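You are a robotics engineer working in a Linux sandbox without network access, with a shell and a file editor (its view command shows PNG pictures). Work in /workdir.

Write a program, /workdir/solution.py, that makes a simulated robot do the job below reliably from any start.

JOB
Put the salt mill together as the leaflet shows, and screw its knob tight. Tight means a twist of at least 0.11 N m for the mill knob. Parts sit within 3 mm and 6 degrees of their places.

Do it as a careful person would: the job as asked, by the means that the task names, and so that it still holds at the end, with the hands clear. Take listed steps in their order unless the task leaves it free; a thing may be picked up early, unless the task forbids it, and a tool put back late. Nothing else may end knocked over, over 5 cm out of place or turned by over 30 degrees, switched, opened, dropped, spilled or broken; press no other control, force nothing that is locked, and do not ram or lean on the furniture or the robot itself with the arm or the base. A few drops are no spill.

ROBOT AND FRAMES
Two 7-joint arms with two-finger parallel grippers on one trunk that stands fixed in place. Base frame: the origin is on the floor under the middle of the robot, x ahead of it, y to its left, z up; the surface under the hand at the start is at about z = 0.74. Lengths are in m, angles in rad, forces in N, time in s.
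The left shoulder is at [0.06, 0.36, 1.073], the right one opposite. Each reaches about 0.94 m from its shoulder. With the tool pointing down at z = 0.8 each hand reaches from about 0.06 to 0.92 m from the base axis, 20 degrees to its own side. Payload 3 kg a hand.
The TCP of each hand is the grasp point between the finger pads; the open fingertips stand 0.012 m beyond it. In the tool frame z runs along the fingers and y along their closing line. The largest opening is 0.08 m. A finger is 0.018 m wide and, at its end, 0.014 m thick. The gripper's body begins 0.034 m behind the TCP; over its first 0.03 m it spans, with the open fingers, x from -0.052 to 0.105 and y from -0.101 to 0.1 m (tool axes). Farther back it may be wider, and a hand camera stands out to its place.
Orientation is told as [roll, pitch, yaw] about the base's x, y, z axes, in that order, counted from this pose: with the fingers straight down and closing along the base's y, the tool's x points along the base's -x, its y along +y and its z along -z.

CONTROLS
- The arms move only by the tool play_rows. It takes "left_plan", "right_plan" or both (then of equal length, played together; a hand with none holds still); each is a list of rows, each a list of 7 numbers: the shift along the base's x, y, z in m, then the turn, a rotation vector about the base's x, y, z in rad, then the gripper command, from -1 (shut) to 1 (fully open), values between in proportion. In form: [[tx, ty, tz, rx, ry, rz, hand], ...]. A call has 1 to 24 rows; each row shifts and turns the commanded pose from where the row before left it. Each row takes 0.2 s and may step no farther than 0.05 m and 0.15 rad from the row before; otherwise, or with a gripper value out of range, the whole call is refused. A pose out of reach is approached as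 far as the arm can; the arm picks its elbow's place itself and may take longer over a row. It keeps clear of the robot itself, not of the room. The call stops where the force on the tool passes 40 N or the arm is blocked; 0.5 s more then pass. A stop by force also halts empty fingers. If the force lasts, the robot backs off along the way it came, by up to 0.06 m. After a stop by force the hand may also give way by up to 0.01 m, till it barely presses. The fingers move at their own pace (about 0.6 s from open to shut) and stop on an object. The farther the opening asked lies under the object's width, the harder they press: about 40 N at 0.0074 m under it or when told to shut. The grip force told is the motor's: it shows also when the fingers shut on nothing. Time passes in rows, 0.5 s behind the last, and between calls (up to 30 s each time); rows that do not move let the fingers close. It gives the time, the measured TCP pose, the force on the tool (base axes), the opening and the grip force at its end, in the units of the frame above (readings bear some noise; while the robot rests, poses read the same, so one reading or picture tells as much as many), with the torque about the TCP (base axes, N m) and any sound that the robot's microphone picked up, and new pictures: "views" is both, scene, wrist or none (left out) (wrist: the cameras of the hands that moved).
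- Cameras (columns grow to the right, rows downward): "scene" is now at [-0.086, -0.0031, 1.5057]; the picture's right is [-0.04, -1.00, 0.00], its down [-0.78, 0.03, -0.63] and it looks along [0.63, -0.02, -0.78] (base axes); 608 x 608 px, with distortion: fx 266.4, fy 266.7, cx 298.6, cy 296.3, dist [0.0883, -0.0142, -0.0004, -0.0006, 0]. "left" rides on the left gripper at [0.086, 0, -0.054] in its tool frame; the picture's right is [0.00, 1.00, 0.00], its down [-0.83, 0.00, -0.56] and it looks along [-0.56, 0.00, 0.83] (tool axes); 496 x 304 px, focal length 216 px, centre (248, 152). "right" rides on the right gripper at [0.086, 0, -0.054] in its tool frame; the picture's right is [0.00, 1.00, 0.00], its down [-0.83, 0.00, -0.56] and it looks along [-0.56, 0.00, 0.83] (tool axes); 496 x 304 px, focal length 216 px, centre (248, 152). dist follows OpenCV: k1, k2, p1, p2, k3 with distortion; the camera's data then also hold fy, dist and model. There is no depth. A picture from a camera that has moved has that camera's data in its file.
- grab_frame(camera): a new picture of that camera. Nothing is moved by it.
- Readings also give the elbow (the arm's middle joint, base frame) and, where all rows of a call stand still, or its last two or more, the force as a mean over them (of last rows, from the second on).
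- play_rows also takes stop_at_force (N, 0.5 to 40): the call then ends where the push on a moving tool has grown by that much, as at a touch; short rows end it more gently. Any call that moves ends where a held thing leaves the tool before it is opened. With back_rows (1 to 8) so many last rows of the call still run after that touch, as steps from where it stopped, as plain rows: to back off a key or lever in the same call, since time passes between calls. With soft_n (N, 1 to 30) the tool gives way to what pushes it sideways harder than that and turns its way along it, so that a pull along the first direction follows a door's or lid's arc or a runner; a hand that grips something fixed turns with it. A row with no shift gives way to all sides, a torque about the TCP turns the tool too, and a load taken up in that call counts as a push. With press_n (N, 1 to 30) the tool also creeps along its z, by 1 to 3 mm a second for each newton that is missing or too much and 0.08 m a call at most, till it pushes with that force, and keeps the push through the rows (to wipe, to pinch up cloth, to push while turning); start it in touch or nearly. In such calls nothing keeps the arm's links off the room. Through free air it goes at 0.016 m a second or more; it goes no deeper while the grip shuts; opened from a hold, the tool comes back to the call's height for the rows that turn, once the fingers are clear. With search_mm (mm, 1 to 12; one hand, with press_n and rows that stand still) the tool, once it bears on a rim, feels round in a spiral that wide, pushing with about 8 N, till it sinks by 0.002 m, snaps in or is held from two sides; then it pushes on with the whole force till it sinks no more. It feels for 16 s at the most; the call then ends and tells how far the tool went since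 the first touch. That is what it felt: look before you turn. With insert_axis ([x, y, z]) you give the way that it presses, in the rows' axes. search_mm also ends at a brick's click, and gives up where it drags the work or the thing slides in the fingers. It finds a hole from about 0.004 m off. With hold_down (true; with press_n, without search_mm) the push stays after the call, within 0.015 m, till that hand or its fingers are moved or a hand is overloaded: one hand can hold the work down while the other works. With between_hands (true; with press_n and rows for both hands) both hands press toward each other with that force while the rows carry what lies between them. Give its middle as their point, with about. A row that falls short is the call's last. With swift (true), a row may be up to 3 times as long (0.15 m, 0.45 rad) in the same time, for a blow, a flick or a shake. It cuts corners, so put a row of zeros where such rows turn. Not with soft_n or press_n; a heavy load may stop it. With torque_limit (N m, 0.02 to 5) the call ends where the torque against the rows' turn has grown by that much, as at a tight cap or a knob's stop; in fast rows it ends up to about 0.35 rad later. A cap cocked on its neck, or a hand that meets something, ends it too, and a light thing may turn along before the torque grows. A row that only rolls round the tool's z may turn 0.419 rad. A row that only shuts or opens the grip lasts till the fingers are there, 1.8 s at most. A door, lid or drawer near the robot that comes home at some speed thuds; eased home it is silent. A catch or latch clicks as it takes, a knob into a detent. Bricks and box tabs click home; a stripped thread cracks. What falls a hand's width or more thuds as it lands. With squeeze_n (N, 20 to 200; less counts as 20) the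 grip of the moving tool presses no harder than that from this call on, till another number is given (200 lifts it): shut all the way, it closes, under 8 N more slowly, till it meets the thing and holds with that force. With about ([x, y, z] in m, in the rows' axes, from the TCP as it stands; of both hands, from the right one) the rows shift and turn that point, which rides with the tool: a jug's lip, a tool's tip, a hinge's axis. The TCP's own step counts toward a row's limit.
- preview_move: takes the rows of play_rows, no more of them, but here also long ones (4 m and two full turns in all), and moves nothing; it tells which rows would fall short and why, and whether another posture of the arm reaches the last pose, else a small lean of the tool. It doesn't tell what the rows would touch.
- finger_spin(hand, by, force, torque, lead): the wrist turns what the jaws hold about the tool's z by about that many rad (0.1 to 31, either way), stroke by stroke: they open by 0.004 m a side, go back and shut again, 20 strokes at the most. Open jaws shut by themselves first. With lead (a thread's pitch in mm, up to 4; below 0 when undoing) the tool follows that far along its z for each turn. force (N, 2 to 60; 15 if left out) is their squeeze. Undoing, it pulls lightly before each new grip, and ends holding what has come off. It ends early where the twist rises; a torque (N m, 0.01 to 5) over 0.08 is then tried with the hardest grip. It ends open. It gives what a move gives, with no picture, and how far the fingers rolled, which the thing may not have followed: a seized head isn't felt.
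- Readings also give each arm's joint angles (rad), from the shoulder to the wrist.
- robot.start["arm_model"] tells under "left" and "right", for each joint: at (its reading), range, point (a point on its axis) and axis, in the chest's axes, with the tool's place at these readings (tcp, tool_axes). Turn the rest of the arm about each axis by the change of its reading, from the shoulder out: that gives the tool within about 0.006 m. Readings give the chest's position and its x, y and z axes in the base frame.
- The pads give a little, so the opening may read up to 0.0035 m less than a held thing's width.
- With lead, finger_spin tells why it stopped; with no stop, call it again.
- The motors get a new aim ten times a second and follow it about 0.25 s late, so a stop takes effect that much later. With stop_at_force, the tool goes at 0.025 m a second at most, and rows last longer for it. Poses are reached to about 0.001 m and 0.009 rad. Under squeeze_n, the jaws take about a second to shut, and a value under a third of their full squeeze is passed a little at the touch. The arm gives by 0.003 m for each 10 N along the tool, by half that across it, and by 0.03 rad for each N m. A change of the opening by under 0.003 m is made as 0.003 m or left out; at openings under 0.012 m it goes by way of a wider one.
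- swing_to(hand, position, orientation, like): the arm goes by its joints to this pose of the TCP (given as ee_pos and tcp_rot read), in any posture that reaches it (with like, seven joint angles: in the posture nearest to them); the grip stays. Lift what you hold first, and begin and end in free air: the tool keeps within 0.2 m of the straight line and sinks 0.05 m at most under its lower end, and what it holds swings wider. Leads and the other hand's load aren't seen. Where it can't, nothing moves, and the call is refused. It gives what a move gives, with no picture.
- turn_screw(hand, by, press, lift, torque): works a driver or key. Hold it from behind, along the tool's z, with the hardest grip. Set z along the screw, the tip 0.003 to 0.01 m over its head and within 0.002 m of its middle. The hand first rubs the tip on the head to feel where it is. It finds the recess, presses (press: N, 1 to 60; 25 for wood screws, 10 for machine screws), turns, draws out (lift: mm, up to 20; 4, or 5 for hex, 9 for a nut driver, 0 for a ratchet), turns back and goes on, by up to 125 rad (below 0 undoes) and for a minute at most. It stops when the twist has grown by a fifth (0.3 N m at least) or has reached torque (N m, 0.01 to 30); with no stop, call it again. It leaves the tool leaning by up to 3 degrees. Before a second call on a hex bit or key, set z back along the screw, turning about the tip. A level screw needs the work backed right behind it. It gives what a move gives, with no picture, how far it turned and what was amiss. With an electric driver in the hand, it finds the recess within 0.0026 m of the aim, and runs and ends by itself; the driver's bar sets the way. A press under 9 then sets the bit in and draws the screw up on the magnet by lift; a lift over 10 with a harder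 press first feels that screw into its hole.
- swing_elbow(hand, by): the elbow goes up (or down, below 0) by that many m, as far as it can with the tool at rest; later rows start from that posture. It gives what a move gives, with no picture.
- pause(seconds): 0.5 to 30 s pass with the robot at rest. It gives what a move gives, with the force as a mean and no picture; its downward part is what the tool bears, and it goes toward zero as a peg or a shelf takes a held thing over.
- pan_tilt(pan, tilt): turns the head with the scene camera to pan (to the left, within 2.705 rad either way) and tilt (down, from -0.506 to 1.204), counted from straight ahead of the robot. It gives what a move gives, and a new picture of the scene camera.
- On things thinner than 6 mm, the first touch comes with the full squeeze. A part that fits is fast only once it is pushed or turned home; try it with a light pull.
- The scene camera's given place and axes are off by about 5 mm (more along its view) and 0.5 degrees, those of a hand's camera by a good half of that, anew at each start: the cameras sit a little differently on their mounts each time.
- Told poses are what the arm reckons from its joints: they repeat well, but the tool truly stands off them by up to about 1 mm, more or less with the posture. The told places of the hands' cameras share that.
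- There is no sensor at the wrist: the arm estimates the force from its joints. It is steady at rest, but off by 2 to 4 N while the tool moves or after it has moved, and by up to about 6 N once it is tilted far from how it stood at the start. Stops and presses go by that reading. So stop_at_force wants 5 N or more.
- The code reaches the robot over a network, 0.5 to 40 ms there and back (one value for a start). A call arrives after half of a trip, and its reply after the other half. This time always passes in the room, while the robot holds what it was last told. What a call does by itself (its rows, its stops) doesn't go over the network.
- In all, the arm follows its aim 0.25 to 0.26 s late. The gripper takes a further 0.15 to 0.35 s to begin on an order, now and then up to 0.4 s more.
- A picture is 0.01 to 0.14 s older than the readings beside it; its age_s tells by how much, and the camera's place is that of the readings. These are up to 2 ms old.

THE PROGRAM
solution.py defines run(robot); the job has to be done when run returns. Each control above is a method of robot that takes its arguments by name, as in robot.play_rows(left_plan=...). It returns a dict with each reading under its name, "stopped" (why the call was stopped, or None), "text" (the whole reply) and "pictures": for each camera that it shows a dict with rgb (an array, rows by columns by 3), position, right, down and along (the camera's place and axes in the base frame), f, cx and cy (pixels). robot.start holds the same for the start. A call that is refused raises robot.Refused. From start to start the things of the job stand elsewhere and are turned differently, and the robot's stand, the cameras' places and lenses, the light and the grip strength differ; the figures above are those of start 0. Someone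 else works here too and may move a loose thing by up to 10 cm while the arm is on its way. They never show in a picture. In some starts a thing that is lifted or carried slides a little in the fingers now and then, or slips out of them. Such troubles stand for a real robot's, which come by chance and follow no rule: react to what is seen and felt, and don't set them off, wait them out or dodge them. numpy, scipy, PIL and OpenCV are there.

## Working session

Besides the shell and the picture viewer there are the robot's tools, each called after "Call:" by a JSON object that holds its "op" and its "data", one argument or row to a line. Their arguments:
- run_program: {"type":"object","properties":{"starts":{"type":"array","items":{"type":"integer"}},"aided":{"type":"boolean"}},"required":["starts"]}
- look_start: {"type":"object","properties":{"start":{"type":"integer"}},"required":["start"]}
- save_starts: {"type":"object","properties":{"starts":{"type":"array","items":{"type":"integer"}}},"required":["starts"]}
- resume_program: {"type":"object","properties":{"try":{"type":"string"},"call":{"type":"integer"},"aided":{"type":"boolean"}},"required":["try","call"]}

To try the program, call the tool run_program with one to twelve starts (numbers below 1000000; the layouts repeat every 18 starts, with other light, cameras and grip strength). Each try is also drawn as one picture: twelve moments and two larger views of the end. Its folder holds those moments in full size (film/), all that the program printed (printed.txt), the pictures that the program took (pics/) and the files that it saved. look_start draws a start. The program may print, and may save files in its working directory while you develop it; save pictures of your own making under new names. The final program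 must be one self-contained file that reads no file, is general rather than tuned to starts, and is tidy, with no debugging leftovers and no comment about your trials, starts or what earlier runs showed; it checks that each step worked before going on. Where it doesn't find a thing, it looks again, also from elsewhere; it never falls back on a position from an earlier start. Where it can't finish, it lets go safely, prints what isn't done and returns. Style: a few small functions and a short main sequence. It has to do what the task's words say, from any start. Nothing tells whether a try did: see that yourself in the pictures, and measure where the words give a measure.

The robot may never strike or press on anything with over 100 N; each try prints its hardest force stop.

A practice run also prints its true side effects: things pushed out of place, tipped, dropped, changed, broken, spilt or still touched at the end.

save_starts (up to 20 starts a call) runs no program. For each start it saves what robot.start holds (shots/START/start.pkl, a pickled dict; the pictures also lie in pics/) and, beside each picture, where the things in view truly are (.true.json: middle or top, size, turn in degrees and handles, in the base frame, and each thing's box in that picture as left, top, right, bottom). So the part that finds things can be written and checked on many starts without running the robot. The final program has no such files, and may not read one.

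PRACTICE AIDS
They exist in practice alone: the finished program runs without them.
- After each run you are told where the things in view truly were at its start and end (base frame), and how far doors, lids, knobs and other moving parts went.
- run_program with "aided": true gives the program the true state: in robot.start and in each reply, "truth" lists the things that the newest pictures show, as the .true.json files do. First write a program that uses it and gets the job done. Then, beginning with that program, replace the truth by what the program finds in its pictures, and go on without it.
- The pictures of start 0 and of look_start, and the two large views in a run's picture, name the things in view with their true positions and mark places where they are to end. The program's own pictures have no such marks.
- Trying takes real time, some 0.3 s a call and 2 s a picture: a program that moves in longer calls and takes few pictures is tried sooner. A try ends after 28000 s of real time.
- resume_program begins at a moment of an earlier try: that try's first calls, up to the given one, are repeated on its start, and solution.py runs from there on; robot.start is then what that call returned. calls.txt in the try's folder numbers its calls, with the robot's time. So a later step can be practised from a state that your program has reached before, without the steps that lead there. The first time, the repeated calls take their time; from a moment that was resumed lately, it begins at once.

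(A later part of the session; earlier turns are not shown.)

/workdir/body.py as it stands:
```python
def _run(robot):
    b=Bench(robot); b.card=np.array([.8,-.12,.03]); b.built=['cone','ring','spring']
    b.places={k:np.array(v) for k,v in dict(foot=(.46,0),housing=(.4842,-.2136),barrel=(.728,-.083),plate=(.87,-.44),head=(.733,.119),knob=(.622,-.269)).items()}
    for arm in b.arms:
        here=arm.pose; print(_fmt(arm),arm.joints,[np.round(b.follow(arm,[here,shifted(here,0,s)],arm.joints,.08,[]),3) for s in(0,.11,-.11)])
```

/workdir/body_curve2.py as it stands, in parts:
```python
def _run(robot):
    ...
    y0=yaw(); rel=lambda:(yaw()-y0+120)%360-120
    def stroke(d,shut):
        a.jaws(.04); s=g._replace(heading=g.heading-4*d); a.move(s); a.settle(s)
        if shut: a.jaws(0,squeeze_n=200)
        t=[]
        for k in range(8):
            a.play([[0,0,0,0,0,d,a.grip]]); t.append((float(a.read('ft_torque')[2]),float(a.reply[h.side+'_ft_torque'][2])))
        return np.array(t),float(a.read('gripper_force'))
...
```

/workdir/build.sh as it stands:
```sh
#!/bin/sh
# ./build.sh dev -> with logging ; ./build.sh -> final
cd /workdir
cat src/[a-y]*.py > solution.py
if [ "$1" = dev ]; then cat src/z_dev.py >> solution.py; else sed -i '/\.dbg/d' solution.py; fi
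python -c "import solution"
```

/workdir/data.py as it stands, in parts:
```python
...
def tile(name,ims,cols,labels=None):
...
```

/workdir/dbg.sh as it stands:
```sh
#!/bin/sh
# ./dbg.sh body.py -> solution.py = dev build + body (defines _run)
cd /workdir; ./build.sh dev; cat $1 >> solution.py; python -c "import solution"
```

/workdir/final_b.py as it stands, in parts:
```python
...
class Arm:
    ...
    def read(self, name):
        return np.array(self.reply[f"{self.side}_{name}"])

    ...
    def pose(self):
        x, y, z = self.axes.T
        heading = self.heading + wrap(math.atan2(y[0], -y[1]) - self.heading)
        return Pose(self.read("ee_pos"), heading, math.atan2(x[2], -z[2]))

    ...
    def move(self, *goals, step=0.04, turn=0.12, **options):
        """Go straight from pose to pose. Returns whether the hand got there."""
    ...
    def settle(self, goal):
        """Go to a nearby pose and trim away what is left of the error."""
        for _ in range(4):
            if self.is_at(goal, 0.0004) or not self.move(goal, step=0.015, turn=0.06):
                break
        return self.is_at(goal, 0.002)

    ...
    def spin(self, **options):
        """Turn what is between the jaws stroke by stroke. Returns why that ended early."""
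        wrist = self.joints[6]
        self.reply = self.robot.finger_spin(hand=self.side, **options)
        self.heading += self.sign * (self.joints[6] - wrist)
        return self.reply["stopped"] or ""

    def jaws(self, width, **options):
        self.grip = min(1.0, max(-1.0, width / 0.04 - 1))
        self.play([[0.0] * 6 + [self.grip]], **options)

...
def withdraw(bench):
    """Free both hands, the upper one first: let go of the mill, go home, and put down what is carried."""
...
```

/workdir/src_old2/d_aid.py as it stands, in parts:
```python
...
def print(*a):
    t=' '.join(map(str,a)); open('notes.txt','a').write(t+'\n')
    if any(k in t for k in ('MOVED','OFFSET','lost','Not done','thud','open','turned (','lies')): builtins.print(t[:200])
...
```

```bash
cd /workdir && cp final_b.py solution.py; for d in $(ls -d runs/* | tail -2); do echo == $d; cat $d/printed.txt; done
```

```text
== runs/061_start147
undo to 19.0 grip 21.9 free -0.12 net [-0.15  0.15] [-0.14 -0.2  -0.2  -0.21 -0.07 -0.14 -0.17 -0.13]
undo to 19.0 grip 22.0 free -0.09 net [0.01 0.17] [ 0.08 -0.02 -0.05  0.03  0.    0.03  0.16 -0.11]
undo to 19.0 grip 21.7 free -0.16 net [ 0.03 -0.08] [-0.12 -0.09 -0.01  0.05  0.02  0.11  0.26 -0.22]
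undo to 19.0 grip 22.6 free -0.08 net [-0.03 -0.05] [-0.07 -0.12  0.02 -0.06 -0.02  0.04  0.04 -0.21]
undo to 20.0 grip 21.8 free -0.08 net [-0.05  0.19] [-0.22  0.   -0.06 -0.04  0.   -0.11  0.01 -0.11]
undo to 20.0 grip 22.5 free -0.08 net [-0.06 -0.02] [-0.07 -0.07 -0.09 -0.02 -0.09 -0.07 -0.01 -0.1 ]
undo to 20.0 grip 21.8 free -0.18 net [ 0.17 -0.12] [-0.02 -0.03  0.01  0.2   0.4   0.28  0.17 -0.04]
do to -1.0 grip 21.7 free -0.09 net [ 0.16 -0.19] [0.28 0.25 0.21 0.06 0.08 0.15 0.13 0.3 ]
do to -3.0 grip 22.0 free -0.13 net [-0.04  0.02] [ 0.1   0.06 -0.04 -0.11 -0.17 -0.15  0.07  0.15]
do to -3.0 grip 21.7 free -0.17 net [0.05 0.11] [ 0.02 -0.03  0.    0.02  0.07 -0.03  0.06  0.2 ]
do to -3.0 grip 22.0 free -0.25 net [ 0.16 -0.12] [-0.01  0.13  0.21  0.11  0.13 -0.03  0.18  0.38]
do to -3.0 grip 22.0 free -0.15 net [ 0.07 -0.08] [-0.02  0.06  0.07  0.07  0.03 -0.12  0.05  0.3 ]
do to -3.0 grip 22.3 free -0.19 net [ 0.07 -0.12] [ 0.11  0.16  0.25  0.13  0.14 -0.1  -0.06  0.07]
do to -3.0 grip 22.5 free -0.19 net [0.09 0.05] [ 0.01 -0.04 -0.09  0.01  0.02  0.01  0.17  0.41]
do to -4.0 grip 22.1 free -0.1 net [ 0.04 -0.12] [ 0.18  0.05 -0.01  0.03  0.05 -0.15 -0.02  0.33]
do to -4.0 grip 21.8 free -0.19 net [ 0.02 -0.05] [ 0.18  0.13  0.22 -0.01 -0.03 -0.02 -0.11  0.09]
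do to -4.0 grip 21.4 free -0.21 net [ 0.08 -0.18] [-0.06  0.01  0.03  0.02  0.01  0.01  0.08  0.32]
do to -4.0 grip 21.6 free -0.15 net [ 0.02 -0.14] [ 0.07  0.07 -0.02 -0.02 -0.05 -0.08  0.08  0.22]
loose 16.0
spin 0.03 -> 15.0 the twist at the wrist rose to the torque asked for ['fingers rolled: 0.017', 'strokes: 2']
spin 0.05 -> 12.0 the twist at the wrist rose to the torque asked for ['fingers rolled: 0.0', 'strokes: 2']
spin 0.08 -> 6.0 the twist at the wrist rose to the torque asked for ['fingers rolled: 0.0', 'strokes: 2']
spin 0.09 -> 3.0 the twist at the wrist rose to the torque asked for ['fingers rolled: 0.0', 'strokes: 2']
spin 0.11 -> 3.0 the twist at the wrist rose to the torque asked for ['fingers rolled: 0.0', 'strokes: 2']
spin 0.13 -> 1.0 the twist at the wrist rose to the torque asked for ['fingers rolled: 0.017', 'strokes: 2']
spin 0.15 -> 0.0 the twist at the wrist rose to the torque asked for ['fingers rolled: 0.017', 'strokes: 2']
spin 0.2 -> -4.0 the twist at the wrist rose to the torque asked for ['fingers rolled: 0.017', 'strokes: 2']
spin 0.25 -> -7.0 the twist at the wrist rose to the torque asked for ['fingers rolled: 0.035', 'strokes: 2']
spin 0.3 -> -8.0 the twist at the wrist rose to the torque asked for ['fingers rolled: 0.035', 'strokes: 2']
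end 7 pictures {'cone': (0.754, 0), 'spring': (0.773, 0), 'barrel': (0.797, 180)}
== runs/062_start140
undo to 22.0 grip 35.9 free -0.07 net [-0.1  -0.06] [-0.2  -0.16 -0.05 -0.15 -0.05 -0.18 -0.03 -0.14]
undo to 44.0 grip 36.3 free -0.07 net [-0.06 -0.06] [-0.09 -0.05 -0.1   0.06 -0.04 -0.11 -0.14 -0.06]
undo to 67.0 grip 35.6 free -0.15 net [0.04 0.19] [ 0.02  0.04  0.   -0.1  -0.01  0.12  0.12  0.09]
undo to 90.0 grip 35.8 free -0.07 net [0.01 0.15] [-0.07 -0.02 -0.15 -0.06  0.05  0.09  0.09  0.05]
undo to 113.0 grip 36.5 free -0.15 net [ 0.06 -0.  ] [ 0.05  0.02  0.04  0.1   0.1   0.11  0.05 -0.01]
undo to 136.0 grip 35.6 free -0.12 net [-0.02  0.03] [ 0.12  0.05  0.01 -0.09 -0.14 -0.13  0.11  0.09]
undo to 159.0 grip 36.6 free -0.12 net [ 0.   -0.03] [ 0.23  0.03 -0.02 -0.06 -0.05  0.11  0.01  0.01]
do to 136.0 grip 36.0 free -0.08 net [-0.   -0.05] [-0.19  0.04 -0.04 -0.07  0.06  0.02  0.03 -0.02]
do to 112.0 grip 35.9 free -0.18 net [ 0.07 -0.01] [ 0.08  0.04  0.19  0.1   0.12  0.14 -0.03 -0.11]
do to 90.0 grip 36.0 free -0.2 net [0.05 0.06] [-0.04 -0.06  0.03  0.    0.11  0.06  0.11 -0.03]
do to 69.0 grip 36.5 free -0.07 net [-0.02  0.03] [ 0.13  0.03  0.08 -0.05 -0.01 -0.05 -0.06 -0.03]
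do to 46.0 grip 36.4 free -0.19 net [ 0.06 -0.1 ] [ 0.03 -0.04 -0.17  0.16  0.09  0.02  0.14  0.13]
do to 25.0 grip 36.0 free -0.17 net [0.13 0.05] [0.09 0.18 0.07 0.09 0.07 0.09 0.24 0.24]
do to 3.0 grip 35.6 free -0.13 net [ 0.06 -0.34] [ 0.15  0.09  0.12  0.03  0.04  0.1  -0.06  0.11]
do to 1.0 grip 36.0 free -0.12 net [0.01 0.19] [ 0.04  0.25 -0.02 -0.11 -0.11 -0.06  0.19  0.16]
do to 1.0 grip 35.6 free -0.14 net [-0.1  -0.16] [ 0.01  0.09 -0.05  0.01 -0.15 -0.25 -0.21  0.06]
do to 1.0 grip 36.4 free -0.08 net [-0.02  0.16] [ 0.11  0.14  0.12  0.08 -0.05 -0.12 -0.14  0.  ]
do to 1.0 grip 36.0 free -0.14 net [0.02 0.02] [ 0.16  0.18  0.22  0.    0.03 -0.09 -0.14  0.11]
loose 159.0
spin 0.03 -> 68.0 the twist at the wrist rose to the torque asked for ['fingers rolled: 1.431', 'strokes: 3']
spin 0.05 -> 32.0 the twist at the wrist rose to the torque asked for ['fingers rolled: 0.332', 'strokes: 2']
spin 0.08 -> 30.0 the twist at the wrist rose to the torque asked for ['fingers rolled: 0.017', 'strokes: 2']
spin 0.09 -> 29.0 the twist at the wrist rose to the torque asked for ['fingers rolled: 0.0', 'strokes: 2']
spin 0.11 -> 28.0 the twist at the wrist rose to the torque asked for ['fingers rolled: 0.017', 'strokes: 2']
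spin 0.13 -> 21.0 the twist at the wrist rose to the torque asked for ['fingers rolled: 0.035', 'strokes: 2']
spin 0.15 -> 18.0 the twist at the wrist rose to the torque asked for ['fingers rolled: 0.035', 'strokes: 2']
spin 0.2 -> 13.0 the twist at the wrist rose to the torque asked for ['fingers rolled: 0.035', 'strokes: 2']
spin 0.25 -> 3.0 the twist at the wrist rose to the torque asked for ['fingers rolled: 0.035', 'strokes: 2']
spin 0.3 -> -3.0 the twist at the wrist rose to the torque asked for ['fingers rolled: 0.035', 'strokes: 2']
end 7 pictures {'cone': (0.754, 0), 'spring': (0.773, 0)}
```

```bash
cd /workdir && python3 - <<'E'
s=open('body_curve2.py').read()
head=s[:s.index("    def stroke(d,shut)")]
open('body_curve3.py','w').write(head+'''    def loosen(to):
        for _ in range(5):
            r=rel()
            if r>=to-3: break
            d=min(1.4,math.radians(to-r))
            a.jaws(.04); s=g._replace(heading=g.heading-d/2); a.move(s); a.settle(s); a.jaws(0,squeeze_n=200)
            a.move(a.pose._replace(heading=a.pose.heading+d),turn=.05)
        a.jaws(.04); a.move(g); a.settle(g); return rel()
    for to,tq in ((60,.09),(60,.11),(60,.15),(60,.2),(60,.25),(60,.3),(45,.11),(45,.2),(35,.2),(25,.2),(25,.3),(15,.3),(80,.06),(80,.11),(80,.2)):
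        r=loosen(to); s=a.spin(by=3,force=15,torque=tq,lead=1)
        roll=[float(l.split(':')[1]) for l in a.reply['text'].split('\\n') if l.startswith('fingers rolled')][0]
        print('from',r,'torque',tq,'rolled',round(math.degrees(roll)),'stop at',round(r-math.degrees(roll)),'ended',rel(),s[:9],'crack' in a.reply['text'])
    a.jaws(.05); withdraw(b)
''')
E
./dbg.sh body_curve3.py
```

```text
(no output)
```

Call:
{"op": "resume_program", "data": {
  "try": "054_start140",
  "call": 666,
  "aided": true
}}

```text
start 140: the program ran to its end; ended at 1694 s after 457 calls; force stops 0; side effects: none; picture: runs/063_start140/film.png
truly, at the start (base frame, m): mill foot middle [0.544, 0.117, 0.821], turned 177.0 degrees; grinding cone middle [0.716, -0.152, 0.749], turned 130.0 degrees; grinding ring middle [0.709, -0.438, 0.75], turned -85.0 degrees; mill spring middle [0.624, -0.096, 0.749], turned 41.0 degrees; mill housing middle [0.718, -0.289, 0.765], turned 176.0 degrees; clear barrel middle [0.603, -0.223, 0.77], turned 8.0 degrees; barrel plate middle [0.688, -0.075, 0.747], turned 60.0 degrees; mill head middle [0.709, 0.177, 0.753], turned -17.0 degrees; mill knob middle [0.508, -0.281, 0.749], turned -126.0 degrees
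truly, at the end (base frame, m): mill foot middle [0.548, 0.117, 0.821], turned -177.0 degrees; grinding cone middle [0.548, 0.117, 0.763], turned -176.0 degrees; grinding ring middle [0.548, 0.118, 0.764], turned -64.0 degrees; mill spring middle [0.548, 0.118, 0.782], turned 61.0 degrees; mill housing middle [0.548, 0.116, 0.779], turned -177.0 degrees; clear barrel middle [0.548, 0.117, 0.827], turned 8.0 degrees; barrel plate middle [0.548, 0.117, 0.858], turned -47.0 degrees; mill head middle [0.548, 0.117, 0.879], turned -14.0 degrees; mill knob middle [0.548, 0.117, 0.901], turned 14.0 degrees; pourer block middle [0.555, 0.78, 0.751], turned -90.0 degrees
from 65.0 torque 0.09 rolled 11 stop at 54 ended 39.0 the twist False
from 60.0 torque 0.11 rolled 12 stop at 48 ended 38.0 the twist False
from 61.0 torque 0.15 rolled 55 stop at 6 ended 18.0 the twist False
from 60.0 torque 0.2 rolled 79 stop at -19 ended 5.0 the twist False
from 62.0 torque 0.25 rolled 47 stop at 15 ended 7.0 the twist False
from 60.0 torque 0.3 rolled 172 stop at -112 ended 2.0  False
from 45.0 torque 0.11 rolled 22 stop at 23 ended 29.0 the twist False
from 44.0 torque 0.2 rolled 21 stop at 23 ended 18.0 the twist False
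from 21.0 torque 0.2 rolled 172 stop at -151 ended 0.0  False
from 24.0 torque 0.2 rolled 83 stop at -59 ended 4.0 the twist False
from 22.0 torque 0.3 rolled 172 stop at -150 ended -8.0  False
from 15.0 torque 0.3 rolled 172 stop at -157 ended 1.0  False
from 80.0 torque 0.06 rolled 24 stop at 56 ended 47.0 the twist False
from 79.0 torque 0.11 rolled 63 stop at 16 ended 38.0 the twist False
from 79.0 torque 0.2 rolled 64 stop at 15 ended 15.0 the twist False
end 7 pictures {'cone': (0.754, 0), 'spring': (0.773, 0)}
```

Call:
{"op": "resume_program", "data": {
  "try": "054_start147",
  "call": 785,
  "aided": true
}}

```text
start 147: the program ran to its end; ended at 1916 s after 518 calls; force stops 0; side effects: none; picture: runs/064_start147/film.png
truly, at the start (base frame, m): mill foot middle [0.617, -0.142, 0.821], turned 7.0 degrees; grinding cone middle [0.594, 0.156, 0.749], turned 98.0 degrees; grinding ring middle [0.695, -0.056, 0.75], turned -69.0 degrees; mill spring middle [0.749, -0.149, 0.749], turned -148.0 degrees; mill housing middle [0.442, -0.038, 0.765], turned -135.0 degrees; clear barrel middle [0.618, 0.07, 0.77], turned 111.0 degrees; barrel plate middle [0.676, -0.388, 0.747], turned -57.0 degrees; mill head middle [0.578, 0.311, 0.753], turned -31.0 degrees; mill knob middle [0.563, -0.037, 0.749], turned 42.0 degrees
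truly, at the end (base frame, m): mill foot middle [0.441, 0.119, 0.821], turned 2.0 degrees; grinding cone middle [0.44, 0.118, 0.763], turned 91.0 degrees; grinding ring middle [0.44, 0.119, 0.764], turned -60.0 degrees; mill housing middle [0.441, 0.119, 0.779], turned -24.0 degrees; clear barrel middle [0.441, 0.119, 0.827], turned -127.0 degrees; barrel plate middle [0.441, 0.119, 0.858], turned -48.0 degrees; mill head middle [0.441, 0.119, 0.879], turned -27.0 degrees; mill knob middle [0.441, 0.119, 0.901], turned 7.0 degrees
from 63.0 torque 0.09 rolled 18 stop at 45 ended 22.0 the twist False
from 60.0 torque 0.11 rolled 12 stop at 48 ended 28.0 the twist False
from 60.0 torque 0.15 rolled 22 stop at 38 ended 14.0 the twist False
from 60.0 torque 0.2 rolled 37 stop at 23 ended 5.0 the twist False
from 64.0 torque 0.25 rolled 172 stop at -108 ended -16.0  False
from 60.0 torque 0.3 rolled 172 stop at -112 ended -20.0  False
from 45.0 torque 0.11 rolled 12 stop at 33 ended 39.0 the twist False
from 45.0 torque 0.2 rolled 55 stop at -10 ended 18.0 the twist False
from 19.0 torque 0.2 rolled 42 stop at -23 ended -3.0 the twist False
from 23.0 torque 0.2 rolled 41 stop at -18 ended 0.0 the twist False
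from 22.0 torque 0.3 rolled 172 stop at -150 ended -21.0  False
from -17.0 torque 0.3 rolled 133 stop at -150 ended -18.0 the twist False
from 79.0 torque 0.06 rolled 17 stop at 62 ended 34.0 the twist False
from 78.0 torque 0.11 rolled 28 stop at 50 ended 40.0 the twist False
from 80.0 torque 0.2 rolled 85 stop at -5 ended -3.0 the twist False
end 7 pictures {'cone': (0.754, 0), 'spring': (0.773, 0), 'barrel': (0.797, 180)}
```

```bash
cd /workdir && cp final_b.py solution.py; for d in $(ls -d runs/* | tail -2); do echo == $d; cat $d/printed.txt; done
```

```text
== runs/063_start140
from 65.0 torque 0.09 rolled 11 stop at 54 ended 39.0 the twist False
from 60.0 torque 0.11 rolled 12 stop at 48 ended 38.0 the twist False
from 61.0 torque 0.15 rolled 55 stop at 6 ended 18.0 the twist False
from 60.0 torque 0.2 rolled 79 stop at -19 ended 5.0 the twist False
from 62.0 torque 0.25 rolled 47 stop at 15 ended 7.0 the twist False
from 60.0 torque 0.3 rolled 172 stop at -112 ended 2.0  False
from 45.0 torque 0.11 rolled 22 stop at 23 ended 29.0 the twist False
from 44.0 torque 0.2 rolled 21 stop at 23 ended 18.0 the twist False
from 21.0 torque 0.2 rolled 172 stop at -151 ended 0.0  False
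from 24.0 torque 0.2 rolled 83 stop at -59 ended 4.0 the twist False
from 22.0 torque 0.3 rolled 172 stop at -150 ended -8.0  False
from 15.0 torque 0.3 rolled 172 stop at -157 ended 1.0  False
from 80.0 torque 0.06 rolled 24 stop at 56 ended 47.0 the twist False
from 79.0 torque 0.11 rolled 63 stop at 16 ended 38.0 the twist False
from 79.0 torque 0.2 rolled 64 stop at 15 ended 15.0 the twist False
end 7 pictures {'cone': (0.754, 0), 'spring': (0.773, 0)}
== runs/064_start147
from 63.0 torque 0.09 rolled 18 stop at 45 ended 22.0 the twist False
from 60.0 torque 0.11 rolled 12 stop at 48 ended 28.0 the twist False
from 60.0 torque 0.15 rolled 22 stop at 38 ended 14.0 the twist False
from 60.0 torque 0.2 rolled 37 stop at 23 ended 5.0 the twist False
from 64.0 torque 0.25 rolled 172 stop at -108 ended -16.0  False
from 60.0 torque 0.3 rolled 172 stop at -112 ended -20.0  False
from 45.0 torque 0.11 rolled 12 stop at 33 ended 39.0 the twist False
from 45.0 torque 0.2 rolled 55 stop at -10 ended 18.0 the twist False
from 19.0 torque 0.2 rolled 42 stop at -23 ended -3.0 the twist False
from 23.0 torque 0.2 rolled 41 stop at -18 ended 0.0 the twist False
from 22.0 torque 0.3 rolled 172 stop at -150 ended -21.0  False
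from -17.0 torque 0.3 rolled 133 stop at -150 ended -18.0 the twist False
from 79.0 torque 0.06 rolled 17 stop at 62 ended 34.0 the twist False
from 78.0 torque 0.11 rolled 28 stop at 50 ended 40.0 the twist False
from 80.0 torque 0.2 rolled 85 stop at -5 ended -3.0 the twist False
end 7 pictures {'cone': (0.754, 0), 'spring': (0.773, 0), 'barrel': (0.797, 180)}
```

```bash
cd /workdir && cmp solution.py final_b.py && cmp solution.py runs/054_start147/solution.py && echo "solution.py is the tested build" && python3 - <<'E'
import glob,os,json,cv2
from data import tile
ims=[];labs=[]
for f in sorted(glob.glob('runs/054_start147/pics/*.json')):
    n=int(os.path.basename(f)[:3])
    if (n==421 or 456<n<533):
        im=cv2.imread(f[:-5]+'.png')[...,::-1]
        ims.append(im);labs.append(os.path.basename(f)[:-5])
tile('/tmp/barrel147.png',ims,3,labs);print(labs)
E
```

```text
solution.py is the tested build
['421_right', '462_left', '486_left', '491_left', '494_left', '509_left', '512_left', '516_left', '526_left']
```

View /tmp/barrel147.png

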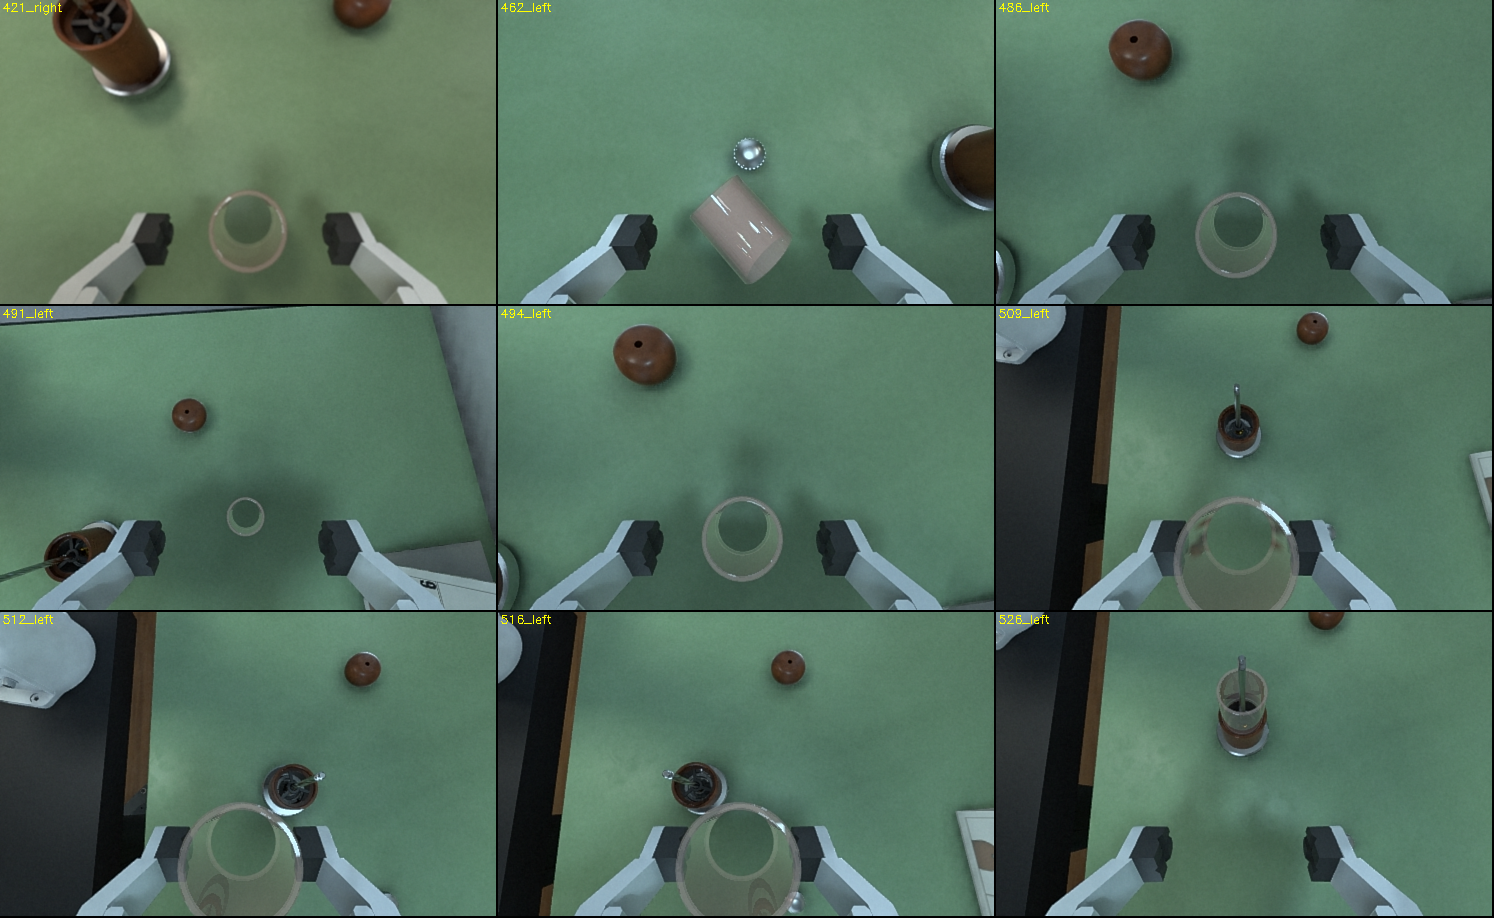

